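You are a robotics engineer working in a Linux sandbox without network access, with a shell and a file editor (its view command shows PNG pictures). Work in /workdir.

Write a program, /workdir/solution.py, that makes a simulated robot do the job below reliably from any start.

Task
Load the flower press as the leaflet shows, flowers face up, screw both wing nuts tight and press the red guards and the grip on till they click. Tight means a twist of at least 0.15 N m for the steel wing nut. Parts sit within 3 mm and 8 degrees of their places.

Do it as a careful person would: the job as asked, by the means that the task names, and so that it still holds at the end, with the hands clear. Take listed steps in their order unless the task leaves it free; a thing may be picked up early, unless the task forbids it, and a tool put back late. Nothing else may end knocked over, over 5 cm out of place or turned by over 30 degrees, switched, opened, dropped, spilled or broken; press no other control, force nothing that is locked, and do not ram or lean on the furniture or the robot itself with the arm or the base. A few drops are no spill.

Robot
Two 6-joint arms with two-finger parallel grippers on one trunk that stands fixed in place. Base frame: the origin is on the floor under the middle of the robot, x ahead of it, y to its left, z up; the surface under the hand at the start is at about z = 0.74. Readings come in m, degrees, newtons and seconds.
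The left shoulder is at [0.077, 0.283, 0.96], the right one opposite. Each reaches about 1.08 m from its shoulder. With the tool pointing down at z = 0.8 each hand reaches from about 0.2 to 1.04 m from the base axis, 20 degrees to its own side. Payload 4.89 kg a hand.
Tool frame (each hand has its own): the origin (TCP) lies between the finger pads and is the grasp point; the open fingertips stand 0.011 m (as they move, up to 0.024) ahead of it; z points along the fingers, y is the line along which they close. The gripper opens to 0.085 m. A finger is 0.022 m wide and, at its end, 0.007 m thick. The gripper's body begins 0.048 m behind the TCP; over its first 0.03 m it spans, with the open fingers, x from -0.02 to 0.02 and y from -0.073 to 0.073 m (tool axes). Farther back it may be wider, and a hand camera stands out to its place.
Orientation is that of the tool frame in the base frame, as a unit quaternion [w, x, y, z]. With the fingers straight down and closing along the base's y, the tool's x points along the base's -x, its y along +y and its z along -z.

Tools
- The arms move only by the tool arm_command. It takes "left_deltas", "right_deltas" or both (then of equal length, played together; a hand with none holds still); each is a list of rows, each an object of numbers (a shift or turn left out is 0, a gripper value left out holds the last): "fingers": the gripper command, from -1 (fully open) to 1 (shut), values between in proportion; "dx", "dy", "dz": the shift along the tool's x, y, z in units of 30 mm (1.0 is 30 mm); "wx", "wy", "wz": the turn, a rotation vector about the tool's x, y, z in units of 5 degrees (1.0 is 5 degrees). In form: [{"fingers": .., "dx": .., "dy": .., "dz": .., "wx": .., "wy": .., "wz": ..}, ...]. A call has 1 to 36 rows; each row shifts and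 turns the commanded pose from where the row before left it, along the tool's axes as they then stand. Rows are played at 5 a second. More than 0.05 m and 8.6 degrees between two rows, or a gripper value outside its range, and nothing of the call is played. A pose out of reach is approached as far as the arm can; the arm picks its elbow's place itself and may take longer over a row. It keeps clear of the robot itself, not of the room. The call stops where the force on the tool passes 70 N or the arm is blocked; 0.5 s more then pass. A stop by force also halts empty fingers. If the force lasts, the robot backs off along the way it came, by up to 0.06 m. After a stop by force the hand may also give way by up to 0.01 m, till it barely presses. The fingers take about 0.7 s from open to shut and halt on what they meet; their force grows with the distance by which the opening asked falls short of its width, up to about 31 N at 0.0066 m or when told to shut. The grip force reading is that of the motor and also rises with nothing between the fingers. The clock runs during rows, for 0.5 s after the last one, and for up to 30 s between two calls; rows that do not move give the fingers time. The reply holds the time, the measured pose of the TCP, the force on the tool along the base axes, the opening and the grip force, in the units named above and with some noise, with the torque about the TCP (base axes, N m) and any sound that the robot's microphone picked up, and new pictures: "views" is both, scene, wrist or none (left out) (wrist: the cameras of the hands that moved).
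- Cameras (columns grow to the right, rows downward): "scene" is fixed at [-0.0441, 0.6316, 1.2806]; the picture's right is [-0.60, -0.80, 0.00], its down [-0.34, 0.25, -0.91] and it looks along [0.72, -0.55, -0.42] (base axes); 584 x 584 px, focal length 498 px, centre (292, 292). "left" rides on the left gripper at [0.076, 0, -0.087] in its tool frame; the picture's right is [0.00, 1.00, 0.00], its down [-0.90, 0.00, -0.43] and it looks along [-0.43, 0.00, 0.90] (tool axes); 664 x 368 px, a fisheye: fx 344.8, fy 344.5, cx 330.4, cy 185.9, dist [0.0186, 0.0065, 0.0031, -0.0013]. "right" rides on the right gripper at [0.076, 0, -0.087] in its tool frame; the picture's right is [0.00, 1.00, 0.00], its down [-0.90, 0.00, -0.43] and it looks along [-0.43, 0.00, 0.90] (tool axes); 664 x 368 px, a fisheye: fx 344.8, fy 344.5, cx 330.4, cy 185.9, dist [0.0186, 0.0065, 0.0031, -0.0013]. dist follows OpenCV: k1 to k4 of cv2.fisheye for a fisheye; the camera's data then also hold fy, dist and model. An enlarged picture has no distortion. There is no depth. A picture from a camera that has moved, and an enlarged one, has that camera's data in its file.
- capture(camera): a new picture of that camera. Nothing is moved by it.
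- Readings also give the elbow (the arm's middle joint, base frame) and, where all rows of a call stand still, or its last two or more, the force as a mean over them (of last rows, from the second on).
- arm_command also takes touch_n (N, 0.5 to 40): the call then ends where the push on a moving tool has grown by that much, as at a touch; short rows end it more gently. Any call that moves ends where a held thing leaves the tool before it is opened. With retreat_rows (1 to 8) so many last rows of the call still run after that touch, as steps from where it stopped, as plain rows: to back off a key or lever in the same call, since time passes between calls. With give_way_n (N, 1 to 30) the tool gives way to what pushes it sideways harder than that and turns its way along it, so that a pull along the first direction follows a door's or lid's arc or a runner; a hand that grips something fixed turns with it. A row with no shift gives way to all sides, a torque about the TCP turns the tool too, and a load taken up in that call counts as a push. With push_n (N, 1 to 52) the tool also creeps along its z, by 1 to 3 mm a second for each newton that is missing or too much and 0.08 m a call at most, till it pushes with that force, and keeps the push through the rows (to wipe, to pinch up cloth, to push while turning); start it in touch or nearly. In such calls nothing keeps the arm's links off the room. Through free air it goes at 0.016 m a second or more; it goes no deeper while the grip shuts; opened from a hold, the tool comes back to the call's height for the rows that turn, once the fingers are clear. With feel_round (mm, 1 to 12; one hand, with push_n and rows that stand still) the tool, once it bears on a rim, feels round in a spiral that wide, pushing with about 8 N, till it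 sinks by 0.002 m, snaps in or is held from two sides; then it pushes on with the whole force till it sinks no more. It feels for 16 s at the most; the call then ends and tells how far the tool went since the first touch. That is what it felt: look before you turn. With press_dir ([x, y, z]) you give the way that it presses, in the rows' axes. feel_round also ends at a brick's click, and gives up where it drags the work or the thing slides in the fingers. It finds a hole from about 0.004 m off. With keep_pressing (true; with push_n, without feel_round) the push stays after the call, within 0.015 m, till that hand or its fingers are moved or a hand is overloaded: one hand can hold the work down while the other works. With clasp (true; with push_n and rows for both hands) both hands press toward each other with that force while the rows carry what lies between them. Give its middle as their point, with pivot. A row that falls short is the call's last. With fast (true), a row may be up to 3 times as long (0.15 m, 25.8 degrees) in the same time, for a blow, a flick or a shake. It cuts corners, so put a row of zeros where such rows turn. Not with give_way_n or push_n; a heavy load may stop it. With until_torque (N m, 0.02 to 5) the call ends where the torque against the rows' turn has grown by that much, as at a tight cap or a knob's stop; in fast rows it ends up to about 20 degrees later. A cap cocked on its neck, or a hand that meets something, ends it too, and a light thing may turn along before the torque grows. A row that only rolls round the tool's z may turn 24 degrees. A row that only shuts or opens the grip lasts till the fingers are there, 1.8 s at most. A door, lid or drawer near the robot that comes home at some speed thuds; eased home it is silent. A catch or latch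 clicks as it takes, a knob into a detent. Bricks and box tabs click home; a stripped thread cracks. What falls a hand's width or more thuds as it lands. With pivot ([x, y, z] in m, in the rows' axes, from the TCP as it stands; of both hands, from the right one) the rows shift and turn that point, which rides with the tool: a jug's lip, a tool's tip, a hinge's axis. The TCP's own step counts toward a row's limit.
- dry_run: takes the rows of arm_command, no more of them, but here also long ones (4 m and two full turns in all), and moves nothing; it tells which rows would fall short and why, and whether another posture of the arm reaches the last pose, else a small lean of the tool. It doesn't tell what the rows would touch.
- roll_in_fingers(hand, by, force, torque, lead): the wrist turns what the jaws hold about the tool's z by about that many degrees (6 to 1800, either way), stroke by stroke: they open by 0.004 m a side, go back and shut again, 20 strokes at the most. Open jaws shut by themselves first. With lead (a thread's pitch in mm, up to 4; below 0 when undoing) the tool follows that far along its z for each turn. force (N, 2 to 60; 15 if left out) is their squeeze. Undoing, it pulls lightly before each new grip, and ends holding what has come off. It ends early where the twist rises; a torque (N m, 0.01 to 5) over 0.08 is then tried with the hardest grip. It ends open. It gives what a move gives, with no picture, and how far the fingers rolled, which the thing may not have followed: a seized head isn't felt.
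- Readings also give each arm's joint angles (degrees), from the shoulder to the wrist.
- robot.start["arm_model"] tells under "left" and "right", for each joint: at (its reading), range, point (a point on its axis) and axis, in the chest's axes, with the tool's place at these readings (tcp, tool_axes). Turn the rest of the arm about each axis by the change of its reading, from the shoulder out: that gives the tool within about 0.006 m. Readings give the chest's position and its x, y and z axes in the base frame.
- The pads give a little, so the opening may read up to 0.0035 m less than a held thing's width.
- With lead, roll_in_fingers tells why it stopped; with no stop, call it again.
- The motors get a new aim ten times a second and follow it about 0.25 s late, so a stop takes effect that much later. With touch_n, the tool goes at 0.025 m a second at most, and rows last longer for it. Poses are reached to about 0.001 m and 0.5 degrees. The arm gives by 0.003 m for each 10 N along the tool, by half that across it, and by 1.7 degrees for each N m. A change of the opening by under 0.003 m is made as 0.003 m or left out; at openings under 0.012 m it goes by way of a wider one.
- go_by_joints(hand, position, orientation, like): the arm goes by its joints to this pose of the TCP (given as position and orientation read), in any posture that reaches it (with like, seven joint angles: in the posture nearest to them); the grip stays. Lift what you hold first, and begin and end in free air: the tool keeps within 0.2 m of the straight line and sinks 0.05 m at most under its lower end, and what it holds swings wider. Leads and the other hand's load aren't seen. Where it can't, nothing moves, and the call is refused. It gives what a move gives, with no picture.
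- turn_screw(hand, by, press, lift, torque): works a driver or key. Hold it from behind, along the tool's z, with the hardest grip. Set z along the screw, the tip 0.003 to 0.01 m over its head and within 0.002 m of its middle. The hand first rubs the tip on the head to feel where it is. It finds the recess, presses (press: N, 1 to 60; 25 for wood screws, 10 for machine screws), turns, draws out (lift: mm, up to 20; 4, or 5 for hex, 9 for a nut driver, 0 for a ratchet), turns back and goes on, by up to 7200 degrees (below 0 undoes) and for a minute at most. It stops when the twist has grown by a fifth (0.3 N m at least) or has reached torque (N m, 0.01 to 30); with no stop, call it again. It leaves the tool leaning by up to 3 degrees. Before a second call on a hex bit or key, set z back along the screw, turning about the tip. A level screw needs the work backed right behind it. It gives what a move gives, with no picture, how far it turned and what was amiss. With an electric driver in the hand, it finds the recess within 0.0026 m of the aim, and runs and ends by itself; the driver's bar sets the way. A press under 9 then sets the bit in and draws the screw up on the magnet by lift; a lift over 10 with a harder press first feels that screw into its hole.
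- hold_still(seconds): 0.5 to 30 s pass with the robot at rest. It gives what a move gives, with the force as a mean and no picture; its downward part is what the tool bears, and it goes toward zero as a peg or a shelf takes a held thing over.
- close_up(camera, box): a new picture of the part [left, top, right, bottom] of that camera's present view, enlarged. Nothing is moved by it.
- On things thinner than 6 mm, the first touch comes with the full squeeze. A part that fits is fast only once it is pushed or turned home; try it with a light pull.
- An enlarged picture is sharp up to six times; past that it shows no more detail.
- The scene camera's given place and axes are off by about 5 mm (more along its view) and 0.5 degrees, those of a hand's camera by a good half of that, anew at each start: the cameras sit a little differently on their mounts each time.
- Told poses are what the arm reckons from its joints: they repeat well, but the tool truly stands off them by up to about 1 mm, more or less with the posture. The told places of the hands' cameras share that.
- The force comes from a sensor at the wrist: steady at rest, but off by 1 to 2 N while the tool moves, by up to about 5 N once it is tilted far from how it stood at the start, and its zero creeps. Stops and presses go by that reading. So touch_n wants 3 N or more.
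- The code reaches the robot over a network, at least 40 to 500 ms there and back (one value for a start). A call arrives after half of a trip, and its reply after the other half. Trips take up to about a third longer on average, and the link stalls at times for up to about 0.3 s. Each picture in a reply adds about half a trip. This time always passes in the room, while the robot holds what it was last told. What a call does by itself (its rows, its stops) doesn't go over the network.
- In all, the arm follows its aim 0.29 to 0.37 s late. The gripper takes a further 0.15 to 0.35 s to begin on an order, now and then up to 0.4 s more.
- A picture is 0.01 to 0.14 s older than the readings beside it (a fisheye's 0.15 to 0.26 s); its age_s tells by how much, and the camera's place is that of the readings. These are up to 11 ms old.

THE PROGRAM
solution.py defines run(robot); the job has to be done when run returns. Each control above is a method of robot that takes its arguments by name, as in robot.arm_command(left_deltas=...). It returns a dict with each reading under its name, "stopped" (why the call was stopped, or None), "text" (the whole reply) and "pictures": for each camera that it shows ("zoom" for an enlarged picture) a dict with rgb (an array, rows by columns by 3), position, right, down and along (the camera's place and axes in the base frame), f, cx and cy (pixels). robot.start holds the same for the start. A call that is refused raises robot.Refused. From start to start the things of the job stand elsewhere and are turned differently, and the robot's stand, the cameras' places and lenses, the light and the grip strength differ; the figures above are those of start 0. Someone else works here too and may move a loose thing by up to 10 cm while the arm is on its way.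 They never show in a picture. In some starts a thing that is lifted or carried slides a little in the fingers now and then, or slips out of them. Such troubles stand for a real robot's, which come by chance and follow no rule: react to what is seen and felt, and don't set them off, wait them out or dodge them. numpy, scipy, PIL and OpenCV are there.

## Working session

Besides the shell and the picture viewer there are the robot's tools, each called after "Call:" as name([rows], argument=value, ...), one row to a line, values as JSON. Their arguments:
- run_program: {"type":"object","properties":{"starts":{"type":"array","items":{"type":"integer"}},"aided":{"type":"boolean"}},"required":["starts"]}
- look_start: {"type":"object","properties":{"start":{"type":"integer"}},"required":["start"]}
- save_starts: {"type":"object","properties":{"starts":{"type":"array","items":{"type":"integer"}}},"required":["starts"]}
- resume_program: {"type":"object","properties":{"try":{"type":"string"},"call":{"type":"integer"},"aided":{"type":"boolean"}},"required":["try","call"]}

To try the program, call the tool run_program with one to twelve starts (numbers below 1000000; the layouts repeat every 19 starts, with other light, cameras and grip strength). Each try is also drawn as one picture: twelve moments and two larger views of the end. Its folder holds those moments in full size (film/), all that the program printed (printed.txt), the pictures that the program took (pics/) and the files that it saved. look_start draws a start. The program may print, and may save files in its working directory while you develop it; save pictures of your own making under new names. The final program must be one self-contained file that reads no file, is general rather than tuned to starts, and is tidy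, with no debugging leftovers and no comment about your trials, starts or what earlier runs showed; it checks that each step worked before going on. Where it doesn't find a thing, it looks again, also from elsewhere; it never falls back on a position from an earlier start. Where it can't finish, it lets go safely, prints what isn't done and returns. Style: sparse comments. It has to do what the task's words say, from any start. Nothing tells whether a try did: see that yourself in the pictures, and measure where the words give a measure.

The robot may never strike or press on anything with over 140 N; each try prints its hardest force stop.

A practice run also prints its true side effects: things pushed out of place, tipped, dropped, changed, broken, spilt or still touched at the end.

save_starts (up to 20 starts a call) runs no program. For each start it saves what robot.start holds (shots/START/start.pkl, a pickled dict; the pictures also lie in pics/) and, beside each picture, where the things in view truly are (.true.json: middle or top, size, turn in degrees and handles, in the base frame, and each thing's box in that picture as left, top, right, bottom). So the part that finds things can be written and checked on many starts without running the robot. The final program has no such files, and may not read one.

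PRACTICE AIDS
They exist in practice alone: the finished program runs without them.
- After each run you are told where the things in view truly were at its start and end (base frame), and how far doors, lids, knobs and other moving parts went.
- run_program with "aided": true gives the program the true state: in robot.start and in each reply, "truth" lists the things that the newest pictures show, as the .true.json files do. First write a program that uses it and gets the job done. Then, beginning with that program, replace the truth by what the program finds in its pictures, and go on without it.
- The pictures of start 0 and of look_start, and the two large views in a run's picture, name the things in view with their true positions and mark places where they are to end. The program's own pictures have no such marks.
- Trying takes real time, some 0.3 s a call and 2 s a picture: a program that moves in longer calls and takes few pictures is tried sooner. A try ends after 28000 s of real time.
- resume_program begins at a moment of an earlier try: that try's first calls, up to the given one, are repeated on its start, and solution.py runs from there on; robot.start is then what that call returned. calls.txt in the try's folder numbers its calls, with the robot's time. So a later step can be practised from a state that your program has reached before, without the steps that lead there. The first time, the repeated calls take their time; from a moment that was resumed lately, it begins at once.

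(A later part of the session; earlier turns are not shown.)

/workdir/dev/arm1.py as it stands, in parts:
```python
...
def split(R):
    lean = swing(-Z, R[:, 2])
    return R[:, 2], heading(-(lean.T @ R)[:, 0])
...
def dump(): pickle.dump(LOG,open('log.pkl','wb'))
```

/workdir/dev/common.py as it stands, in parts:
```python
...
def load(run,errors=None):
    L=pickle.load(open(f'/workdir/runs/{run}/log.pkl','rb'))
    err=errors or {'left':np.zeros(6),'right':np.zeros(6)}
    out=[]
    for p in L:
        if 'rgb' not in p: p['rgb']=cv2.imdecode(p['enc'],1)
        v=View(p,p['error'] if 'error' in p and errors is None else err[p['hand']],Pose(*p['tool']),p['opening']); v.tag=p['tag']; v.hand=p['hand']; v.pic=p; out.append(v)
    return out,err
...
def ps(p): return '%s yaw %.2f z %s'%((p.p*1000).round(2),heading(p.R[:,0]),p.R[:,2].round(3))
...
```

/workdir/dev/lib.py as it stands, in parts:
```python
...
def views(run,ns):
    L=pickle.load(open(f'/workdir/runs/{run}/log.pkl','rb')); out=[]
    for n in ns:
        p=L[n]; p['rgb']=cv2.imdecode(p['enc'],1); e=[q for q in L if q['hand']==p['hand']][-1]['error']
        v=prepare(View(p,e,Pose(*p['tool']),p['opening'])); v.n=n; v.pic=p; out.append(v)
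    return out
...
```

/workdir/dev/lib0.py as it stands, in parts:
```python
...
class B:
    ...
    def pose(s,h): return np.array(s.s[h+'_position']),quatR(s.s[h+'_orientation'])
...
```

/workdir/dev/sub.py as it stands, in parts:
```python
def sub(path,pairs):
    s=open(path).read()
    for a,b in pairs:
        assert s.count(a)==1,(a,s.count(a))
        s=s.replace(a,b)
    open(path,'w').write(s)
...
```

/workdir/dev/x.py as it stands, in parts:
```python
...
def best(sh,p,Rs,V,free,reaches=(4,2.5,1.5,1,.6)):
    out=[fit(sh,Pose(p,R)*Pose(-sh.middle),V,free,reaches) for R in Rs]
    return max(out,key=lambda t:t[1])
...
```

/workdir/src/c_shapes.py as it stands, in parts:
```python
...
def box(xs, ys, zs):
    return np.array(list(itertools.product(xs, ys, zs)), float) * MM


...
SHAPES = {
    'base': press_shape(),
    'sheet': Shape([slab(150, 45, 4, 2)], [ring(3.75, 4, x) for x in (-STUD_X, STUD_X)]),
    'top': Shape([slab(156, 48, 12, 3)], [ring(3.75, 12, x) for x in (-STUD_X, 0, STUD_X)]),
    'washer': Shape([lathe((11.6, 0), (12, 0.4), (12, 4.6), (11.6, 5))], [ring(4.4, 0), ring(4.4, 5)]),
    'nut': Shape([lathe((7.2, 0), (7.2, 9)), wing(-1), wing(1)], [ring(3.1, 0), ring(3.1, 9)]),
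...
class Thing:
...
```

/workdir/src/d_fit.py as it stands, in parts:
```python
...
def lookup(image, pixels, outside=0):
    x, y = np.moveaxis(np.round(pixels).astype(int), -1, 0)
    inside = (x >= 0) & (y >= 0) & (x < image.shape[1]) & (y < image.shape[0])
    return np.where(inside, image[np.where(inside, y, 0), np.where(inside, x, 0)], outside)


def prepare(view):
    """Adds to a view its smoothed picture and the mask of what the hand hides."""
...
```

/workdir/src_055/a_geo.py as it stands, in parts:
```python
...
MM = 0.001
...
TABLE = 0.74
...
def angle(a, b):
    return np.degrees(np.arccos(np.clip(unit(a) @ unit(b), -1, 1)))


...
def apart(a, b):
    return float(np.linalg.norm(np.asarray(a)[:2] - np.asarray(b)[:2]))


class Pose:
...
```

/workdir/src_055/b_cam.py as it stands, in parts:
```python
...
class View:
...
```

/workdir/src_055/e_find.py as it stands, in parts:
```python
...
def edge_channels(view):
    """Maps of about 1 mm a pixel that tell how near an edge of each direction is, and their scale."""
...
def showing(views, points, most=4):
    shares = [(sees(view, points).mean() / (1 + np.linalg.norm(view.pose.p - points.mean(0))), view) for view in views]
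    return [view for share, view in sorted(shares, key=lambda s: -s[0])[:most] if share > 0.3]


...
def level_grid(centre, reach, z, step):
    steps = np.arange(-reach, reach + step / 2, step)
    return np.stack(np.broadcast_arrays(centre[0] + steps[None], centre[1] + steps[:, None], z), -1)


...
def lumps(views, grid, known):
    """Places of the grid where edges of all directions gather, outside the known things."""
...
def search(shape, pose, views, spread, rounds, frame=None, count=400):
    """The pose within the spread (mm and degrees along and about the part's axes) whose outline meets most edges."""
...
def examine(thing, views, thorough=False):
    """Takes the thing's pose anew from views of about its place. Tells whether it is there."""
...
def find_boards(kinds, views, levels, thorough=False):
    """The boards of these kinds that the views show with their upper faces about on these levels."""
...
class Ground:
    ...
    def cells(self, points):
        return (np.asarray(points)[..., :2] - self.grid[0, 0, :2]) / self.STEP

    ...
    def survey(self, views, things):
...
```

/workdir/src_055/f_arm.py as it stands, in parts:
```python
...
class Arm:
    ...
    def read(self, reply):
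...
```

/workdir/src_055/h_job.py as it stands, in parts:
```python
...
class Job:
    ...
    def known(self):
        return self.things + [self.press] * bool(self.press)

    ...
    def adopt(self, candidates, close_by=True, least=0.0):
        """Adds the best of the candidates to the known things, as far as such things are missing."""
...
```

```bash
cd /workdir; cat dev/lib.py; cat dev/s2.py; cat dev/dbg.py; cat mk.sh; cat dev/sub.py; cat src/a_geo.py src/b_cam.py
```

```text
exec(open('/workdir/dev/common.py').read())
import multiprocessing as mp, re
cv2.setNumThreads(1); np.set_printoptions(precision=3,suppress=True,linewidth=200)
O=pickle.load(open('/workdir/data/all.pkl','rb'))
NEED={'divider':5,'washer':2,'nut':2,'guard':2,'blank':0}
def things_of(s):
    out,err=O[s]; T=[]
    for o in sorted(out,key=lambda o:-o['q']):
        if sum(t.name==o['name'] for t in T)<NEED.get(o['name'],1): T.append(Thing(o['kind'],Pose(o['p'],o['R']),o['name'],o['q']))
    return T,err
class Fake:
    start={'pictures':{'left':{},'right':{}}}
    for n,y in (('left',.5),('right',-.5)): start.update({n+'_orientation':[0,0,1,0],n+'_position':[.5,y,1.],n+'_contact_force':[0]*3,n+'_moment':[0]*3,n+'_grip_width':.085})
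def views(run,ns):
    L=pickle.load(open(f'/workdir/runs/{run}/log.pkl','rb')); out=[]
    for n in ns:
        p=L[n]; p['rgb']=cv2.imdecode(p['enc'],1); e=[q for q in L if q['hand']==p['hand']][-1]['error']
        v=prepare(View(p,e,Pose(*p['tool']),p['opening'])); v.n=n; v.pic=p; out.append(v)
    return out
def setup(s,V=None):
    T,err=things_of(s); V=V or [v for v in loadf(f'/workdir/data/{s}.pkl',err) if v.tag=='survey']
    j=Job(Fake); j.press=[t for t in T if t.kind=='base'][0]; j.things=[t for t in T if t.kind!='base']
    j.press.pose=Pose([*j.press.pose.p[:2],.74],turn(Z,heading(j.press.pose.R[:,0])))
    for t in j.things:
        tr=min(truth(s),key=lambda r:apart(r['centre'],t.middle))
        if t.kind in ('nut','guard','grip'):
            a=t.pose.R[:,2]; R=swing(a,Z if t.kind=='guard' else without(a,Z))@t.pose.R
            if t.kind=='nut': R=swing(R[:,0],without(R[:,0],Z))@R
            t.pose=Pose([*t.middle[:2],.74+{'nut':.0072,'guard':.008,'grip':.014}[t.kind]],R)*Pose(-t.shape.middle)
        else:
            if tr['tilt']<1: t.pose=Pose(t.pose.p,swing(t.pose.R[:,2],Z)@t.pose.R)
            t.pose=t.pose.shifted(Z*max(tr['centre'][2]-t.middle[2],.74-t.cloud()[:,2].min()))
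    j.ground.survey(V,T); j.V=V
    return j
def mosaic(g,V,rows=(110,345),cols=(0,467),k=1.5):
    acc=np.zeros(g.grid.shape,float); n=np.zeros(g.grid.shape[:2])+1e-6
    for v in V:
        m=sees(v,g.grid); acc+=from_above(v,v.rgb,g.grid)*m[...,None]; n+=m
    im=(acc/n[...,None]).astype(np.uint8); im2=im.copy()
    im2[g.height==g.RAIL]=(255,0,255); im2[g.height==g.LUMP]=(0,0,255); im2[~g.inside]//=2
    return [cv2.resize(np.ascontiguousarray(i.transpose(1,0,2)[::-1,::-1][slice(*rows),slice(*cols)]),None,fx=k,fy=k) for i in (im,im2)]
def desc(m,t):
    if not m: return 'None'
    tool=t.pose*m.grasp.held.inverse(); T=m.place.pose*m.grasp.held.inverse()
    return '%s%.1f/%.0f>%.0f%s'%(m.arm.name[0],m.cost,angle(tool.R[:,2],-Z),angle(T.R[:,2],-Z),'d%d'%m.drop if m.drop>11 else '')
exec(open('/workdir/dev/lib.py').read())
# usage: s2.py run layout a b kind x y
run,s=sys.argv[1],int(sys.argv[2]); a,b=int(sys.argv[3]),int(sys.argv[4]); kind=sys.argv[5]; P=np.array([float(sys.argv[6]),float(sys.argv[7]),.749])
L=pickle.load(open(f'/workdir/runs/{run}/log.pkl','rb'))
ns=[i for i,p in enumerate(L) if p['tag']=='survey']
V0=views(run,ns[:14]); V=views(run,ns[a:b]) if a else V0
j=Job(Fake); j.press=find_boards(['base'],V0,[TABLE+.014])[0]; j.adopt(find_boards(['sheet','top'],V0,[TABLE+.014]),False); j.ground.survey(V0,j.known())
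spots=lumps(V,level_grid((0.75,0),0.68,TABLE+0.009,0.002),j.known())
print(len(spots),[(i,p,bool(lookup(j.ground.table,j.ground.cells(p)))) for i,p in enumerate(spots) if apart(p,P)<.025])
spots=[p for p in spots if lookup(j.ground.table,j.ground.cells(p))]
print(len(spots),[(i,p) for i,p in enumerate(spots) if apart(p,P)<.025])
for spot in [p for p in spots if apart(p,P)<.025]+[P]:
    thing=Thing(kind,Pose(spot+Z*0.005*(kind=='grip')-SHAPES[kind].middle)); seeing=showing(V,spot+box((-15,15),(-15,15),(0,)),3)
    r=examine(thing,seeing); print(spot,[v.n for v in seeing],r,thing.quality,ps(thing.pose),identify(thing,seeing))
    for view in seeing:
        inside=covered(view,[thing.pose(piece) for piece in thing.shape.pieces])&~view.hidden
        inside=cv2.erode(inside.view(np.uint8),np.ones((3,3)))>0
        print('   ',view.n,inside.sum(),np.median(tint(view.rgb[inside][::3]),0)-wood(view) if inside.sum() else None)
save('v',[crop(v,v.rgb,P,.05,300) for v in seeing]+[crop(v,draw(v,thing.shape,thing.pose),P,.05,300) for v in seeing],len(seeing))


import pickle,time,sys,traceback,inspect as _inspect
LOG=[]; OUT=open('log.txt','w'); STATE=dict(t=0,calls=0,depth=0); FITS=[]
np.set_printoptions(precision=2,suppress=True,linewidth=250)
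def say(*a): print('%6.1f #%d'%(STATE['t'],STATE['calls']),' '*STATE['depth'],*a,file=OUT,flush=True)
def ps(p): return '(%.1f %.1f %.1f y%.1f t%.1f)'%(*(p.p*1000),heading(p.R[:,0]),angle(p.R[:,2],Z))
def tp(p): return '(%.1f %.1f %.1f y%.0f t%.1f)'%(*(p.p*1000),lean_and_yaw(p.R)[1],angle(p.R[:,2],-Z))
def brief(x):
    if isinstance(x,Thing): return '%s%s q%.2f'%(x.name,ps(x.pose),x.quality)
    if isinstance(x,Pose): return ps(x)
    if isinstance(x,Arm): return x.name
    if isinstance(x,Move): return 'Move[%s c%.1f d%.1f drop%d to%s]'%(x.arm.name,x.cost,x.grasp.depth,x.drop,ps(x.place.pose))
    if isinstance(x,Step): return '%s@%d,%.0f'%x
    if isinstance(x,View): return 'v%d'%x.n
    if isinstance(x,(list,tuple)): return '['+','.join(map(brief,x))+']' if len(x)<9 else '[%d]'%len(x)
    if isinstance(x,float): return '%.3f'%x
    return '' if callable(x) else str(x)
class Spy:
    def __init__(s,r): s.r=r; s.start=r.start; s.Refused=r.Refused
    def __getattr__(s,n):
        def f(**k):
            r=getattr(s.r,n)(**k); STATE['calls']+=1; STATE['t']=r.get('time',STATE['t']); STATE['truth']=r.get('truth',None)
            extra=[l[:150] for l in r['text'].split('\n') if l and not l.startswith(('left','right','chest','time','truth'))] if n=='arm_command' else []
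            STATE['snaps']=STATE.get('snaps',0)+sum('snap' in l or 'click' in l for l in r['text'].split('\n') if l.startswith('heard'))
            if extra or 'push_n' in k or 'until_torque' in k:
                h='left' if 'left_deltas' in k else 'right'
                say('.',h[0],{a:b for a,b in k.items() if 'deltas' not in a and a!='press_dir'},np.round(np.array(r[h+'_position'])*1e3,1),'F',r[h+'_contact_force'],'M',r[h+'_moment'],'w',r[h+'_grip_width'],*extra)
            return r
        return f
_look=Arm.look
def _dlook(self,*a,**k):
    v=_look(self,*a,**k); v.n=len(LOG)
    LOG.append(dict(position=v.told.p,right=v.told.R[:,0],down=v.told.R[:,1],along=v.told.R[:,2],f=v.f,cx=v.centre[0],cy=v.centre[1],
        enc=cv2.imencode('.jpg',v.rgb,[1,94,cv2.IMWRITE_JPEG_SAMPLING_FACTOR,cv2.IMWRITE_JPEG_SAMPLING_FACTOR_444])[1],tag=sys._getframe(1).f_code.co_name,hand=self.name,tool=(v.tool.p,v.tool.R),opening=v.opening,error=self.camera_error.copy(),time=self.reply['time'],truth=STATE.get('truth')))
    return v
Arm.look=_dlook
def _mark(name):
    f=globals()[name]
    def g(shape,start,views,*a,**k):
        r=f(shape,start,views,*a,**k); who=sys._getframe(1).f_code.co_name
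        if who not in('best_of','<listcomp>','calibrate') and sys._getframe(2).f_code.co_name not in('find_boards','find_small'):
            p0=start if name=='fit' else start[0][0]; m=shape.middle
            say('~',who,name,brief(views),'q%.2f'%r[1],'d',(r[0](m)-p0(m))*1e3,'rot',np.degrees(Rotation.from_matrix(r[0].R@p0.R.T).as_rotvec()).round(1))
            for v in views: FITS.append((v.n,who,r[1],r[0](outline(shape,r[0],v)[0])))
        return r
    globals()[name]=g
_mark('fit'); _mark('best_of')
def _wrap(cls,name,enter=True):
    f=getattr(cls,name)
    def g(self,*a,**k):
        if enter: say('>',name,*map(brief,a))
        STATE['depth']+=1
        try: r=f(self,*a,**k)
        except Exception as e:
            STATE['depth']-=1; say('!',name,repr(e)); raise
        STATE['depth']-=1
        if name=='take': say('= took',brief(a[1].arm.load),'tool',tp(a[1].arm.pose),'w',a[1].arm.opening)
        elif name=='release': say('= release',brief(r),'rel',ps(STATE['job'].press.pose.inverse()*r.pose),'tool',tp(a[0].pose))
        elif name=='calibrate': say('= cal',a[0].camera_error)
        elif name in('look_around','search'): say('= things',*['\n      '+brief(t) for t in self.known()] if name=='look_around' else '','missing',dict(self.missing()))
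        elif name=='see_press': say('= press',ps(self.press.pose))
        elif name=='inspect': say('= inspect',r,brief(a[0]))
        elif r is not None or not enter: say('=',name,brief(r))
        return r
    setattr(cls,name,g)
for n in('look_around','search','look_for_lost','calibrate','clear_round','drag','shove','take','set_down','put_on','recover','load','tighten','press_home','withdraw'): _wrap(Job,n)
for n in('inspect','see_part','see_press','release','detour','nearer_press','hemmed_in'): _wrap(Job,n,False)
_init=Job.__init__
def _dinit(self,robot): _init(self,robot); STATE['job']=self
Job.__init__=_dinit
_run=run
def run(robot):
    t0=time.time()
    try: _run(Spy(robot))
    except Exception: traceback.print_exc(); say(traceback.format_exc())
    finally:
        pickle.dump(LOG,open('log.pkl','wb')); pickle.dump(FITS,open('fits.pkl','wb'))
        print('END t=%.0f calls=%d pics=%d real=%.0f mem=%d left=%d snaps=%d'%(STATE['t'],STATE['calls'],len(LOG),time.time()-t0,__import__('resource').getrusage(0).ru_maxrss//1024,len(STATE['job'].todo),STATE.get('snaps',0)))
#!/bin/bash
cd /workdir; if [ "$1" = final ]; then cat src/[a-h]_*.py > solution.py; else cat src/[a-h]_*.py dev/dbg.py "$@" > solution.py; fi; python3 -m py_compile solution.py; python3 -m pyflakes solution.py 2>/dev/null
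def sub(path,pairs):
    s=open(path).read()
    for a,b in pairs:
        assert s.count(a)==1,(a,s.count(a))
        s=s.replace(a,b)
    open(path,'w').write(s)
def between(path,a,b,new):
    s=open(path).read(); i=s.index(a); j=s.index(b,i+1)
    open(path,'w').write(s[:i]+new+s[j:])
"""Loads the flower press, tightens its wing nuts and presses on the guards and the grip."""
import copy
import itertools
from collections import Counter, namedtuple
from functools import cache, cached_property

import cv2
import numpy as np
from scipy import ndimage
from scipy.spatial import ConvexHull
from scipy.spatial.distance import cdist
from scipy.spatial.transform import Rotation

MM = 0.001
X, Y, Z = np.eye(3)
TABLE = 0.74


def unit(v):
    v = np.asarray(v, float)
    return v / (np.linalg.norm(v, axis=-1, keepdims=True) + 1e-12)


def turn(axis, degrees):
    return Rotation.from_rotvec(unit(axis) * np.radians(degrees)).as_matrix()


def swing(a, b):
    """The shortest turn that takes direction a to direction b."""
    return turn(np.cross(a, b), angle(a, b))


def angle(a, b):
    return np.degrees(np.arccos(np.clip(unit(a) @ unit(b), -1, 1)))


def wrap(degrees, period=360):
    return (degrees + period / 2) % period - period / 2


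def heading(v):
    return np.degrees(np.arctan2(v[1], v[0]))


def without(v, axis):
    """The direction of v without its part along this axis."""
    return unit(v - axis * (v @ axis))


def apart(a, b):
    return float(np.linalg.norm(np.asarray(a)[:2] - np.asarray(b)[:2]))


class Pose:
    def __init__(self, p=(0, 0, 0), R=None):
        self.p = np.array(p, float)
        self.R = np.eye(3) if R is None else np.array(R, float)

    def __mul__(self, other):
        return Pose(self(other.p), self.R @ other.R)

    def __call__(self, points):
        return np.asarray(points, float) @ self.R.T + self.p

    def inverse(self):
        return Pose(-self.R.T @ self.p, self.R.T)

    def shifted(self, by):
        return Pose(self.p + by, self.R)

    def nudged(self, step):
        """Moved by three millimetre and three degree values along and about its own axes."""
        return self * Pose(np.asarray(step[:3]) * MM, Rotation.from_rotvec(np.radians(step[3:])).as_matrix())


def axes(y, z):
    return np.stack([np.cross(y, z), y, z], 1)


def downward(yaw=0.0, tilt=0.0):
    """Tool axes with the fingers down; a positive tilt swings them toward the camera's side."""
    return turn(Z, yaw) @ np.diag([-1.0, 1.0, -1.0]) @ turn(Y, tilt)


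# ---------------------------------------------------------------- cameras

CAMERA_MOUNT = Pose([0.076, 0, -0.087], np.array([[0, 1, 0], [-0.9025, 0, -0.4308], [-0.4308, 0, 0.9025]]).T)


class View:
    def __init__(self, picture, error, tool=None, opening=None):
        axes = np.array([picture[k] for k in ('right', 'down', 'along')], float).T
        self.told = Pose(picture['position'], Rotation.from_matrix(axes).as_matrix())
        self.tool, self.opening, self.error = tool, opening, error
        self.correct()
        self.rgb = picture['rgb']
        self.f = picture['f']
        self.centre = np.array([picture['cx'], picture['cy']])
        self.dist = picture.get('dist')

    def correct(self):
        self.pose = self.told.nudged(self.error)

    def project(self, points):
        q = (points - self.pose.p) @ self.pose.R
        if self.dist is None:
            return self.centre + self.f * q[..., :2] / np.maximum(q[..., 2:], 1e-6)
        t = np.arctan2(np.linalg.norm(q[..., :2], axis=-1, keepdims=True), q[..., 2:])
        bend = 1 + sum(k * t ** (2 * i + 2) for i, k in enumerate(self.dist))
        return self.centre + self.f * t * bend * unit(q[..., :2])

    def rays(self, pixels):
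        q = (np.asarray(pixels, float) - self.centre) / self.f
        return np.concatenate([q, np.ones_like(q[..., :1])], -1) @ self.pose.R.T

    def on_level(self, pixels, z):
        rays, eye = self.rays(pixels), self.pose.p
        return eye + rays * (z - eye[2]) / rays[..., 2:]
```

```bash
cd /workdir; cp src_055/c_shapes.py src_055/d_fit.py src/; ./mk.sh; cat dev/common.py | head -40; cat > dev/g3.py <<'E'
exec(open('/workdir/dev/lib.py').read())
# collects close-up views of small-part inspections, and survey views
out=[]
for f in sorted(glob.glob('/workdir/runs/04[3-9]*/log.txt')+glob.glob('/workdir/runs/05*/log.txt')):
    run=f.split('/')[3]; T=open(f).read().split('\n'); L=None; seen=[]
    for a,b in zip(T,T[1:]):
        m=re.search(r'= inspect (\w+) (grip|nut|washer|guard)\(([-\d.]+) ([-\d.]+) ([-\d.]+) y([-\d.]+) t([-\d.]+)\) q([\d.]+)',b)
        if not m: continue
        ns=list(map(int,re.findall(r'v(\d+)',a.split('q')[0])))
        if not ns: continue
        L=L or pickle.load(open(f'/workdir/runs/{run}/log.pkl','rb'))
        FF=pickle.load(open(f'/workdir/runs/{run}/fits.pkl','rb'))
        F=[x for x in FF if x[0]==ns[0]]
        mid=F[0][3].mean(0); first=not any(k==m[2] and apart(mid,p)<.02 for k,p in seen); seen.append((m[2],mid))
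        out.append(dict(run=run,kind=m[2],ok=m[1]=='True',q=float(m[8]),pics=[{k:v for k,v in L[n].items() if k!='truth'} for n in ns],ns=ns,end=mid,first=first,p=np.array(list(map(float,m.groups()[2:5])))*1e-3,t=float(m[7]),time=L[ns[0]]['time']))
pickle.dump(out,open('/workdir/data/smalls.pkl','wb')); print(len(out))
from collections import Counter
print(Counter((o['kind'],o['ok'],o['first']) for o in out))
for k in ('grip','nut','washer','guard'):
    print(k,sorted((o['q'],int(o['t']),round(o['p'][2]*1e3)) for o in out if o['kind']==k and o['first']))
E
OMP_NUM_THREADS=1 python3 dev/g3.py
```

```text
import sys,pickle,glob,time
sys.path.insert(0,'/workdir')
from mont import grid
for f in sorted(glob.glob('/workdir/src/[a-h]_*.py')): exec(compile(open(f).read(),f,'exec'))
def load(run,errors=None):
    L=pickle.load(open(f'/workdir/runs/{run}/log.pkl','rb'))
    err=errors or {'left':np.zeros(6),'right':np.zeros(6)}
    out=[]
    for p in L:
        if 'rgb' not in p: p['rgb']=cv2.imdecode(p['enc'],1)
        v=View(p,p['error'] if 'error' in p and errors is None else err[p['hand']],Pose(*p['tool']),p['opening']); v.tag=p['tag']; v.hand=p['hand']; v.pic=p; out.append(v)
    return out,err
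def save(name,ims,n=1,w=None):
    if w: ims=[cv2.resize(i,None,fx=w/i.shape[1],fy=w/i.shape[1],interpolation=cv2.INTER_AREA) for i in ims]
    cv2.imwrite(f'/workdir/pics/{name}.png',grid([np.ascontiguousarray(i[:,:,::-1]) for i in ims],n))
def draw(v,shape,pose,im=None,col=(255,0,255)):
    im=v.rgb.copy() if im is None else im
    pts,n=outline(shape,pose,v)
    for u in v.project(pose(pts)): cv2.circle(im,(int(u[0]*16),int(u[1]*16)),12,col,-1,cv2.LINE_AA,4)
    return im
def crop(v,im,P,half=0.1,out=400):
    u=v.project(np.array(P)); h=int(half*v.f/((P-v.pose.p)@v.pose.R[:,2]))
    return cv2.resize(cv2.getRectSubPix(im,(2*h,2*h),(float(u[0]),float(u[1]))),(out,out),interpolation=cv2.INTER_CUBIC)
def ps(p): return '%s yaw %.2f z %s'%((p.p*1000).round(2),heading(p.R[:,0]),p.R[:,2].round(3))
def loadf(path,errors=None):
    L=pickle.load(open(path,'rb')); out=[]
    for p in L:
        p['rgb']=cv2.imdecode(p['enc'],1)
        v=View(p,p['error'] if errors is None else errors[p['hand']],Pose(*p['tool']),p['opening']); v.tag=p['tag']; v.hand=p['hand']; v.pic=p; out.append(prepare(v))
    return out

sys.path.insert(0,'/workdir/dev')
from truth import truthTraceback (most recent call last):
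  File "/workdir/dev/g3.py", line 11, in <module>
    L=L or pickle.load(open(f'/workdir/runs/{run}/log.pkl','rb'))
                       ~~~~^^^^^^^^^^^^^^^^^^^^^^^^^^^^^^^^^^^^^
FileNotFoundError: [Errno 2] No such file or directory: '/workdir/runs/047_start3/log.pkl'
```

```bash
cd /workdir; sed -i "s|    run=f.split('/')\[3\]; T=|    if not os.path.exists(f[:-3]+'pkl'): continue\n    run=f.split('/')[3]; T=|; s|^# collects close-up views of small|import os\n# collects close-up views of small|" dev/g3.py; OMP_NUM_THREADS=1 python3 dev/g3.py; df -h /workdir | tail -1
```

```text
506
Counter({('nut', True, True): 127, ('nut', True, False): 71, ('guard', True, True): 71, ('washer', True, True): 67, ('guard', True, False): 41, ('grip', True, True): 40, ('washer', True, False): 40, ('grip', True, False): 35, ('nut', False, False): 5, ('grip', False, True): 4, ('guard', False, True): 3, ('washer', False, True): 1, ('grip', False, False): 1})
grip [(0.18, 4, 741), (0.3, 83, 762), (0.38, 104, 762), (0.42, 82, 751), (0.47, 78, 749), (0.48, 77, 749), (0.63, 89, 755), (0.67, 90, 754), (0.67, 90, 755), (0.68, 65, 744), (0.68, 90, 754), (0.68, 90, 755), (0.68, 91, 755), (0.69, 89, 754), (0.69, 89, 754), (0.69, 90, 754), (0.69, 90, 754), (0.69, 90, 754), (0.69, 90, 755), (0.69, 91, 755), (0.7, 90, 754), (0.7, 90, 754), (0.7, 90, 755), (0.7, 90, 755), (0.71, 67, 744), (0.71, 90, 754), (0.71, 90, 754), (0.71, 90, 755), (0.71, 90, 755), (0.71, 91, 755), (0.72, 89, 754), (0.72, 90, 754), (0.72, 90, 754), (0.73, 66, 744), (0.73, 90, 754), (0.73, 90, 754), (0.74, 66, 744), (0.75, 66, 744), (0.75, 90, 755), (0.75, 90, 755), (0.76, 65, 744), (0.76, 65, 744), (0.76, 90, 754), (0.76, 91, 755)]
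nut [(0.63, 1, 740), (0.64, 0, 740), (0.64, 0, 740), (0.64, 0, 740), (0.65, 0, 740), (0.65, 0, 740), (0.65, 0, 741), (0.65, 1, 740), (0.65, 10, 741), (0.65, 10, 741), (0.65, 87, 748), (0.65, 108, 750), (0.66, 0, 740), (0.66, 0, 740), (0.66, 0, 740), (0.66, 0, 741), (0.66, 0, 741), (0.66, 0, 741), (0.66, 1, 740), (0.66, 1, 740), (0.66, 2, 741), (0.67, 0, 740), (0.67, 0, 740), (0.67, 0, 740), (0.67, 0, 741), (0.67, 0, 741), (0.67, 0, 741), (0.67, 1, 740), (0.67, 86, 747), (0.67, 87, 748), (0.67, 89, 747), (0.67, 89, 747), (0.68, 0, 740), (0.68, 0, 740), (0.68, 0, 741), (0.68, 0, 741), (0.68, 1, 741), (0.68, 88, 748), (0.68, 96, 748), (0.69, 0, 740), (0.69, 0, 740), (0.69, 0, 740), (0.69, 0, 740), (0.69, 0, 741), (0.69, 89, 747), (0.69, 89, 747), (0.69, 89, 747), (0.69, 90, 747), (0.69, 90, 748), (0.69, 90, 748), (0.7, 0, 740), (0.7, 0, 740), (0.7, 0, 740), (0.7, 1, 741), (0.7, 87, 748), (0.7, 89, 747), (0.7, 89, 748), (0.7, 89, 748), (0.7, 90, 747), (0.7, 90, 747), (0.7, 90, 749), (0.7, 91, 747), (0.7, 91, 748), (0.71, 0, 740), (0.71, 0, 740), (0.71, 0, 741), (0.71, 1, 740), (0.71, 87, 748), (0.71, 88, 747), (0.71, 88, 747), (0.71, 89, 747), (0.71, 89, 747), (0.71, 89, 747), (0.71, 89, 747), (0.71, 89, 747), (0.71, 89, 748), (0.71, 90, 747), (0.71, 90, 748), (0.71, 91, 747), (0.72, 0, 740), (0.72, 88, 747), (0.72, 89, 747), (0.72, 89, 747), (0.72, 89, 747), (0.72, 89, 747), (0.72, 89, 747), (0.72, 89, 748), (0.72, 90, 747), (0.72, 90, 747), (0.72, 90, 747), (0.72, 90, 747), (0.72, 90, 747), (0.72, 90, 747), (0.72, 90, 747), (0.72, 90, 748), (0.72, 91, 747), (0.72, 118, 751), (0.73, 0, 740), (0.73, 0, 741), (0.73, 87, 747), (0.73, 89, 747), (0.73, 89, 747), (0.73, 89, 747), (0.73, 89, 747), (0.73, 90, 747), (0.73, 90, 747), (0.73, 90, 747), (0.73, 90, 747), (0.73, 90, 747),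 (0.73, 90, 748), (0.73, 91, 747), (0.73, 94, 748), (0.73, 94, 748), (0.74, 88, 747), (0.74, 88, 748), (0.74, 89, 747), (0.74, 89, 748), (0.74, 90, 747), (0.74, 90, 747), (0.74, 90, 748), (0.74, 91, 748), (0.75, 89, 747), (0.75, 90, 748), (0.75, 94, 748), (0.75, 119, 751), (0.76, 90, 747), (0.76, 117, 751)]
washer [(0.16, 66, 751), (0.73, 1, 748), (0.73, 2, 748), (0.74, 0, 740), (0.75, 0, 740), (0.76, 1, 748), (0.76, 2, 740), (0.76, 2, 740), (0.76, 2, 748), (0.76, 38, 747), (0.76, 38, 747), (0.77, 0, 740), (0.77, 0, 740), (0.77, 1, 748), (0.78, 0, 740), (0.78, 0, 740), (0.78, 0, 740), (0.78, 0, 740), (0.78, 0, 740), (0.78, 1, 740), (0.78, 1, 740), (0.78, 1, 748), (0.79, 0, 740), (0.79, 0, 748), (0.79, 1, 740), (0.79, 1, 740), (0.79, 2, 748), (0.79, 2, 748), (0.8, 0, 740), (0.8, 0, 740), (0.8, 0, 740), (0.8, 0, 740), (0.8, 0, 740), (0.8, 0, 748), (0.8, 0, 748), (0.8, 1, 740), (0.8, 1, 741), (0.8, 36, 747), (0.81, 0, 740), (0.81, 0, 748), (0.81, 1, 740), (0.81, 1, 740), (0.81, 1, 748), (0.81, 2, 748), (0.82, 0, 740), (0.82, 0, 740), (0.82, 0, 740), (0.82, 0, 740), (0.82, 0, 748), (0.82, 2, 740), (0.82, 2, 741), (0.82, 25, 745), (0.82, 25, 745), (0.82, 36, 747), (0.83, 0, 740), (0.83, 0, 740), (0.83, 0, 740), (0.83, 1, 748), (0.83, 25, 745), (0.83, 36, 747), (0.84, 2, 748), (0.86, 25, 745), (0.87, 20, 744), (0.88, 22, 745), (0.88, 22, 745), (0.88, 23, 745), (0.89, 22, 745), (0.9, 20, 744)]
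guard [(0.18, 86, 747), (0.22, 85, 747), (0.27, 81, 747), (0.66, 0, 740), (0.66, 0, 740), (0.68, 0, 741), (0.69, 0, 740), (0.69, 0, 740), (0.69, 0, 740), (0.69, 0, 740), (0.69, 0, 740), (0.69, 0, 740), (0.69, 0, 741), (0.7, 0, 740), (0.7, 0, 740), (0.7, 0, 740), (0.7, 0, 740), (0.7, 0, 740), (0.7, 0, 740), (0.7, 0, 740), (0.7, 0, 740), (0.7, 0, 740), (0.7, 0, 740), (0.7, 0, 740), (0.7, 0, 740), (0.7, 0, 740), (0.7, 0, 740), (0.7, 0, 740), (0.7, 0, 740), (0.7, 0, 740), (0.7, 0, 740), (0.7, 0, 741), (0.71, 0, 740), (0.71, 0, 740), (0.71, 0, 740), (0.71, 0, 740), (0.71, 0, 740), (0.71, 0, 740), (0.71, 0, 740), (0.71, 0, 740), (0.71, 0, 740), (0.71, 0, 740), (0.71, 0, 740), (0.71, 0, 740), (0.71, 0, 741), (0.71, 0, 741), (0.71, 0, 742), (0.71, 1, 741), (0.72, 0, 740), (0.72, 0, 740), (0.72, 0, 740), (0.72, 0, 740), (0.72, 0, 740), (0.72, 0, 740), (0.72, 0, 740), (0.72, 0, 740), (0.72, 0, 740), (0.72, 0, 740), (0.72, 0, 741), (0.73, 0, 740), (0.73, 0, 740), (0.73, 0, 740), (0.73, 0, 740), (0.73, 0, 740), (0.73, 0, 740), (0.73, 0, 740), (0.73, 0, 740), (0.73, 0, 740), (0.73, 0, 740), (0.73, 0, 741), (0.73, 0, 741), (0.74, 0, 740), (0.75, 0, 740), (0.76, 0, 740)]
/dev/vda        252G  5.5G   76G   7% /
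```

```bash
cd /workdir; cat > dev/g4.py <<'E'
exec(open('/workdir/dev/lib.py').read())
# truth poses for the close-ups, by heavy search; afar spots
G=[g for g in pickle.load(open('/workdir/data/smalls.pkl','rb')) if g['first']]
def mk(g):
    out=[]
    for p in g['pics']:
        p=dict(p); p['rgb']=cv2.imdecode(p['enc'],1); out.append(prepare(View(p,p['error'],Pose(*p['tool']),p['opening'])))
    return out
def job(i):
    g=G[i]; V=mk(g); best=None; rnd=np.random.default_rng(i)
    for k in range(12):
        m=g['end']+rnd.uniform(-1,1,3)*[.006,.006,.002]*(k>0)
        if best and k%2: m=best.middle
        t=Thing(g['kind'],Pose(m-SHAPES[g['kind']].middle)); examine(t,V,True)
        if not best or t.quality>best.quality: best=t
        if best.quality>.62 and best.quality>g['q']-.02: break
    return dict(g,pose=(best.pose.p,best.pose.R),qq=best.quality,k=k)
if __name__=='__main__':
    t0=time.time(); R=mp.Pool(2).map(job,range(len(G)),4); print(time.time()-t0)
    pickle.dump([r for r in R if r['qq']>.58],open('/workdir/data/smalls2.pkl','wb'))
    for r in R:
        if r['k']>0 or r['q']<.6: print(r['run'],r['kind'],r['ns'],'q%.2f qq%.2f k%d'%(r['q'],r['qq'],r['k']),ps(Pose(*r['pose'])))
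E
OMP_NUM_THREADS=1 timeout 570 python3 dev/g4.py
```

```text
66.74287271499634
043_start6 grip [179, 180] q0.63 qq0.63 k4 [848.65  50.72 754.79] yaw 13.08 z [ 0.226 -0.974 -0.004]
043_start8 nut [131, 132] q0.75 qq0.74 k2 [624.42 -74.03 747.49] yaw -126.73 z [-0.801  0.598  0.002]
043_start9 grip [184, 185] q0.48 qq0.70 k0 [697.09 126.31 743.76] yaw 81.52 z [ 0.902 -0.145  0.407]
044_start0 nut [40, 41] q0.74 qq0.73 k3 [625.29  86.01 747.2 ] yaw 70.97 z [ 0.945 -0.326  0.027]
047_start12 washer [97, 98] q0.79 qq0.79 k1 [644.12 308.6  748.  ] yaw -0.08 z [0.018 0.033 0.999]
047_start12 grip [199, 200] q0.69 qq0.67 k1 [ 610.06 -137.13  754.22] yaw -29.12 z [-0.487 -0.874 -0.004]
047_start15 nut [132, 133] q0.69 qq0.69 k1 [ 552.63 -448.76  747.18] yaw -20.99 z [-0.356 -0.934  0.039]
047_start5 nut [137, 138] q0.74 qq0.73 k1 [ 705.76 -435.34  747.8 ] yaw -113.06 z [-0.918  0.391 -0.068]
047_start5 grip [172, 173] q0.75 qq0.74 k6 [731.92  92.28 754.58] yaw -99.02 z [-0.988  0.157 -0.013]
047_start5 grip [175, 176] q0.18 qq0.26 k11 [729.6  101.99 766.25] yaw -174.71 z [-0.093  0.993  0.068]
047_start5 grip [181, 182] q0.76 qq0.75 k1 [669.   104.75 743.84] yaw -158.62 z [-0.361  0.836  0.414]
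047_start7 nut [156, 157] q0.72 qq0.70 k1 [ 720.49 -226.37  747.27] yaw -148.04 z [-0.529  0.848 -0.008]
047_start7 grip [207, 208] q0.74 qq0.76 k10 [714.94 -90.57 743.77] yaw -107.96 z [-0.877  0.257  0.405]
048_start1 grip [66, 67] q0.72 qq0.70 k1 [ 633.59 -354.83  753.96] yaw 134.15 z [0.717 0.697 0.001]
048_start1 nut [201, 202] q0.71 qq0.70 k1 [ 654.52 -417.26  747.54] yaw -73.85 z [-0.96  -0.279  0.025]
048_start16 nut [30, 31] q0.69 qq0.69 k1 [ 613.21 -232.46  747.2 ] yaw 164.92 z [0.26  0.965 0.015]
048_start17 grip [44, 45] q0.42 qq0.64 k2 [932.78 -22.86 743.95] yaw 105.16 z [0.896 0.196 0.398]
048_start2 nut [28, 29] q0.73 qq0.72 k1 [ 689.26 -258.22  747.21] yaw 29.30 z [ 0.492 -0.869  0.051]
048_start2 guard [36, 37] q0.18 qq0.31 k11 [711.05  84.38 747.07] yaw 90.44 z [ 1.     0.008 -0.005]
048_start9 nut [167, 168] q0.67 qq0.67 k1 [638.86 177.94 747.2 ] yaw 3.24 z [ 0.057 -0.998  0.011]
049_start10 grip [41, 42] q0.68 qq0.66 k6 [695.99  20.65 743.65] yaw -90.69 z [-0.912  0.013  0.411]
049_start16 grip [42, 43] q0.69 qq0.68 k1 [594.59 166.65 754.16] yaw -53.40 z [-0.803 -0.596 -0.005]
049_start18 nut [42, 43] q0.73 qq0.73 k2 [576.27 117.48 747.3 ] yaw -107.43 z [-0.954  0.3   -0.002]
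049_start3 nut [34, 35] q0.72 qq0.70 k3 [617.37  23.46 747.2 ] yaw -61.60 z [-0.879 -0.476  0.013]
050_start45 washer [28, 29] q0.16 qq0.43 k11 [688.71 358.6  754.85] yaw 95.49 z [0.995 0.096 0.027]
050_start45 grip [40, 41] q0.76 qq0.71 k11 [716.69 -91.21 744.31] yaw -104.28 z [-0.888  0.247  0.387]
050_start51 washer [38, 39] q0.82 qq0.82 k1 [596.86 440.71 744.98] yaw -0.84 z [0.001 0.43  0.903]
050_start51 nut [144, 145] q0.73 qq0.72 k6 [648.03  67.97 747.2 ] yaw -89.41 z [-1.    -0.011  0.016]
050_start52 guard [40, 41] q0.27 qq0.28 k11 [858.56 197.78 746.94] yaw 89.91 z [ 0.991 -0.003  0.133]
055_start45 nut [32, 33] q0.72 qq0.72 k1 [ 722.08 -227.67  747.34] yaw -148.13 z [-0.528  0.849 -0.016]
055_start45 guard [34, 35] q0.22 qq0.71 k3 [728.85 145.14 740.4 ] yaw -0.00 z [-0.    -0.001  1.   ]
055_start45 grip [40, 41] q0.75 qq0.74 k3 [716.5  -91.5  744.13] yaw -106.77 z [-0.883  0.255  0.394]
055_start45 grip [224, 225] q0.73 qq0.72 k1 [ 731.32 -252.02  744.02] yaw -46.30 z [-0.654 -0.644  0.397]
055_start55 grip [40, 41] q0.30 qq0.41 k11 [972.   713.8  770.32] yaw -86.69 z [-0.998 -0.059 -0.039]
055_start55 grip [42, 43] q0.47 qq0.62 k0 [934.4  -25.88 743.45] yaw 99.41 z [0.895 0.154 0.418]
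055_start55 grip [58, 59] q0.38 qq0.40 k11 [879.84 272.42 763.14] yaw -90.87 z [-0.944  0.017 -0.331]
055_start55 nut [177, 178] q0.73 qq0.72 k1 [ 771.83 -220.49  748.77] yaw -128.97 z [-0.777  0.621 -0.1  ]
055_start58 nut [36, 37] q0.70 qq0.68 k1 [ 639.2  -171.86  747.79] yaw 56.79 z [ 0.836 -0.548 -0.016]
055_start63 grip [40, 41] q0.68 qq0.66 k1 [848.27  49.92 754.16] yaw 13.39 z [ 0.231 -0.973 -0.005]
055_start67 grip [72, 73] q0.71 qq0.71 k4 [698.18  18.26 744.16] yaw -90.30 z [-0.92   0.011  0.392]
055_start70 nut [32, 33] q0.71 qq0.70 k1 [671.31  49.04 747.21] yaw 26.23 z [ 0.442 -0.897 -0.002]
```

```bash
cd /workdir; cat > dev/g5.py <<'E'
exec(open('/workdir/dev/lib.py').read())
import os
# afar data: for each run, survey views and the spots nearest to the parts' true places
G=pickle.load(open('/workdir/data/smalls2.pkl','rb'))
def job(run):
    L=pickle.load(open(f'/workdir/runs/{run}/log.pkl','rb'))
    ns=[i for i,p in enumerate(L) if p['tag']=='survey']
    V=views(run,ns[:14]); T=open(f'/workdir/runs/{run}/log.txt').read()
    t_end=float(re.search(r'([\d.]+) #\d+ +> take',T)[1])
    j=Job(Fake); b=find_boards(['base'],V,[TABLE+.014])
    if not b: return []
    j.press=b[0]; j.adopt(find_boards(['sheet','top'],V,[TABLE+.014]),False); j.ground.survey(V,j.known())
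    spots=lumps(V,level_grid((0.75,0),0.68,TABLE+0.009,0.002),j.known())
    spots=[p for p in spots if lookup(j.ground.table,j.ground.cells(p))]
    out=[]
    for g in G:
        if g['run']!=run or g['time']>t_end: continue
        m=Pose(*g['pose'])(SHAPES[g['kind']].middle); near=[(i,p) for i,p in enumerate(spots) if apart(p,m)<.03]
        S=[]
        for i,p in near:
            seeing=showing(V,p+box((-15,15),(-15,15),(0,)),3)
            S.append((i,p,[{k:x for k,x in dict(v.pic,error=v.error).items() if k not in('truth','rgb')} for v in seeing]))
        out.append(dict(g,spots=S,nspots=len(spots)))
    return out
if __name__=='__main__':
    R=sum(mp.Pool(2).map(job,sorted({g['run'] for g in G}),1),[])
    pickle.dump(R,open('/workdir/data/afar.pkl','wb'))
    for k in ('grip','nut','washer','guard'):
        D=[[(i,round(apart(p,Pose(*g['pose'])(SHAPES[k].middle))*1e3)) for i,p,_ in g['spots']] for g in R if g['kind']==k]
        print(k,len(D),D)
E
OMP_NUM_THREADS=1 timeout 575 python3 dev/g5.py
```

```text
multiprocessing.pool.RemoteTraceback: 
"""
Traceback (most recent call last):
  File "/workdir/dev/g5.py", line 9, in job
    t_end=float(re.search(r'([\d.]+) #\d+ +> take',T)[1])
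                ~~~~~~~~~~~~~~~~~~~~~~~~~~~~~~~~~~~~~^^^
TypeError: 'NoneType' object is not subscriptable
"""

The above exception was the direct cause of the following exception:

Traceback (most recent call last):
  File "/workdir/dev/g5.py", line 26, in <module>
    R=sum(mp.Pool(2).map(job,sorted({g['run'] for g in G}),1),[])
          ~~~~~~~~~~~~~~^^^^^^^^^^^^^^^^^^^^^^^^^^^^^^^^^^^^^
TypeError: 'NoneType' object is not subscriptable
```

```bash
cd /workdir; python3 - <<'E'
exec(open('dev/sub.py').read())
sub('dev/g5.py',[("""    t_end=float(re.search(r'([\\d.]+) #\\d+ +> take',T)[1])\n""","""    t_end=float((re.search(r'([\\d.]+) #\\d+ +> take',T) or (0,1e9))[1])\n""")])
E
OMP_NUM_THREADS=1 timeout 575 python3 dev/g5.py
```

```text
grip 26 [[(13, 4)], [], [(1, 4)], [(7, 5)], [], [(1, 4)], [], [(4, 4)], [], [(13, 4)], [(6, 8)], [(2, 8)], [(5, 5)], [(3, 9)], [(1, 8)], [(1, 4)], [(12, 6)], [(6, 5)], [(2, 7)], [(4, 7)], [(16, 10), (19, 13)], [(10, 8)], [(2, 2)], [(13, 7), (15, 13)], [(1, 2)], [(4, 7)]]
nut 46 [[(1, 4)], [(3, 2)], [(3, 21)], [(0, 2)], [(0, 3)], [], [(1, 6)], [(0, 2)], [(0, 28)], [(0, 4)], [(3, 2)], [(2, 5)], [(1, 3)], [(0, 4)], [(1, 0)], [(0, 2)], [(0, 2)], [(1, 7)], [(0, 4)], [(2, 6)], [(2, 2)], [(0, 3)], [(3, 2)], [(0, 3)], [(0, 4)], [(2, 3)], [(1, 3)], [(3, 4)], [(0, 4)], [(1, 6)], [(0, 3)], [(1, 2)], [(4, 1)], [(0, 2)], [(0, 4)], [(1, 3)], [(3, 3)], [(0, 3)], [(3, 3)], [(1, 5)], [(3, 3)], [(0, 2)], [(1, 3)], [(0, 4)], [(0, 3)], [(3, 3)]]
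washer 40 [[(3, 1)], [(4, 1)], [], [(5, 1)], [], [(0, 2)], [(1, 1), (5, 26)], [(2, 1)], [(3, 1), (11, 27)], [(3, 2)], [(4, 1)], [(2, 1)], [(3, 2)], [(6, 1)], [(7, 1)], [(4, 2)], [(3, 1)], [(2, 1)], [(4, 2)], [(1, 0)], [(2, 1)], [(0, 2)], [(3, 1)], [(4, 5)], [(3, 1)], [(2, 4)], [(1, 2)], [(2, 1)], [(2, 0)], [(4, 0)], [(4, 1)], [(1, 1)], [(0, 3)], [(2, 1), (4, 26)], [(4, 1)], [(2, 1), (7, 27)], [(3, 1)], [(2, 1), (11, 27)], [(2, 1)], [(1, 4)]]
guard 50 [[(13, 0)], [(18, 1)], [(6, 1)], [], [(5, 1)], [], [(14, 1)], [], [(12, 2)], [(6, 1)], [], [], [(7, 1)], [], [(4, 2)], [(8, 1)], [(8, 3)], [(14, 4)], [(6, 3)], [(5, 1)], [(7, 1)], [(11, 2)], [(4, 2)], [(5, 1)], [(10, 1)], [(13, 2)], [(19, 2)], [(9, 1)], [(13, 2)], [(17, 2)], [(7, 1)], [(4, 2), (5, 21)], [(5, 2)], [(6, 2)], [(8, 1)], [(7, 2)], [(6, 1)], [(18, 2)], [(18, 2)], [], [(5, 1)], [(6, 1)], [(7, 0)], [(9, 1)], [(13, 2)], [(9, 2)], [(14, 4)], [(5, 2)], [(5, 1)], [(7, 2)]]
```

```bash
cd /workdir; cat > dev/g6.py <<'E'
exec(open('/workdir/dev/lib.py').read())
import os
if len(sys.argv)>2: exec(open(sys.argv[2]).read())
kinds=sys.argv[1].split(',')
C=[g for g in pickle.load(open('/workdir/data/smalls2.pkl','rb')) if g['kind'] in kinds]
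A=[g for g in pickle.load(open('/workdir/data/afar.pkl','rb')) if g['kind'] in kinds and g['spots']]
def mk(pics):
    out=[]
    for p in pics:
        p=dict(p); p['rgb']=cv2.imdecode(p['enc'],1); out.append(prepare(View(p,p['error'],Pose(*p['tool']),p['opening']))); edge_channels(out[-1])
    return out
def good(t,g,mm,deg):
    P=Pose(*g['pose']); a=angle(t.pose.R[:,2],P.R[:,2])
    if t.kind=='washer': a=min(a,180-a)
    if t.kind=='nut': a=max(a,min(angle(t.pose.R[:,0],s*P.R[:,0]) for s in(-1,1)))
    return np.linalg.norm(t.middle-P(t.shape.middle))<mm*MM and a<deg
def close(i):
    g=C[i]; V=mk(g['pics']); rnd=np.random.default_rng(i); k=g['kind']; out=[]
    for _ in range(2):
        m=Pose(*g['pose'])(SHAPES[k].middle)+rnd.uniform(-1,1,3)*([.01,.01,.004] if k=='grip' else [.006,.006,.003])
        t=Thing(k,Pose(m-SHAPES[k].middle)); t0=time.time(); r=examine(t,V,True)
        out.append((k,good(t,g,1.5,7),t.quality,time.time()-t0,bool(r),g['run']))
    return out
def afar(i):
    g=A[i]; k=g['kind']; best=None; t0=time.time()
    for _,p,pics in g['spots'][:1]:
        V=mk(pics); t0=time.time(); t=Thing(k,Pose(p+Z*0.005*(k=='grip')-SHAPES[k].middle)); r=examine(t,V)
    return [(k,good(t,g,4,15),t.quality,time.time()-t0,bool(r),g['run'])]
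if __name__=='__main__':
    for name,f,D in(('close',close,C),('afar',afar,A)):
        R=sum(mp.Pool(2).map(f,range(len(D)),2),[])
        for k in kinds:
            r=[x for x in R if x[0]==k]
            print(name,k,'n',len(r),'good',sum(x[1] for x in r),'good&ok',sum(x[1] and x[4] for x in r),'bad&ok',sum(x[4] and not x[1] for x in r),'t %.2f'%np.mean([x[3] for x in r]),
              'goodq',np.percentile([x[2] for x in r if x[1]],[0,10,50]).round(2),'bad',[(x[5][:3]+x[5][9:],round(x[2],2)) for x in r if not x[1]][:14])
E
OMP_NUM_THREADS=1 timeout 575 python3 dev/g6.py grip,nut,washer,guard
```

```text
close grip n 82 good 68 good&ok 68 bad&ok 10 t 0.26 goodq [0.54 0.66 0.69] bad [('0475', np.float64(0.53)), ('0475', np.float64(0.46)), ('0477', np.float64(0.44)), ('04817', np.float64(0.54)), ('04817', np.float64(0.63)), ('04817', np.float64(0.62)), ('0493', np.float64(0.59)), ('0493', np.float64(0.61)), ('05045', np.float64(0.45)), ('05045', np.float64(0.38)), ('05545', np.float64(0.5)), ('05555', np.float64(0.43)), ('05567', np.float64(0.43)), ('05570', np.float64(0.55))]
close nut n 254 good 231 good&ok 231 bad&ok 23 t 0.23 goodq [0.63 0.65 0.7 ] bad [('04313', np.float64(0.63)), ('0436', np.float64(0.69)), ('0470', np.float64(0.62)), ('04715', np.float64(0.7)), ('04715', np.float64(0.7)), ('04715', np.float64(0.58)), ('0475', np.float64(0.64)), ('0481', np.float64(0.71)), ('0481', np.float64(0.69)), ('04818', np.float64(0.7)), ('04818', np.float64(0.71)), ('0482', np.float64(0.71)), ('0482', np.float64(0.68)), ('04918', np.float64(0.69))]
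close washer n 134 good 131 good&ok 131 bad&ok 3 t 0.19 goodq [0.73 0.76 0.8 ] bad [('0470', np.float64(0.67)), ('0470', np.float64(0.64)), ('0491', np.float64(0.53))]
close guard n 144 good 144 good&ok 144 bad&ok 0 t 0.20 goodq [0.66 0.69 0.71] bad []
afar grip n 22 good 18 good&ok 18 bad&ok 3 t 0.26 goodq [0.56 0.57 0.61] bad [('04817', np.float64(0.46)), ('0491', np.float64(0.51)), ('05545', np.float64(0.47)), ('05555', np.float64(0.45))]
afar nut n 45 good 42 good&ok 42 bad&ok 3 t 0.21 goodq [0.61 0.66 0.71] bad [('0481', np.float64(0.71)), ('0482', np.float64(0.75)), ('05049', np.float64(0.72))]
afar washer n 38 good 35 good&ok 35 bad&ok 3 t 0.12 goodq [0.69 0.76 0.82] bad [('0443', np.float64(0.79)), ('0493', np.float64(0.8)), ('0493', np.float64(0.7))]
afar guard n 43 good 41 good&ok 41 bad&ok 2 t 0.15 goodq [0.64 0.65 0.71] bad [('05045', np.float64(0.73)), ('05555', np.float64(0.63))]
```

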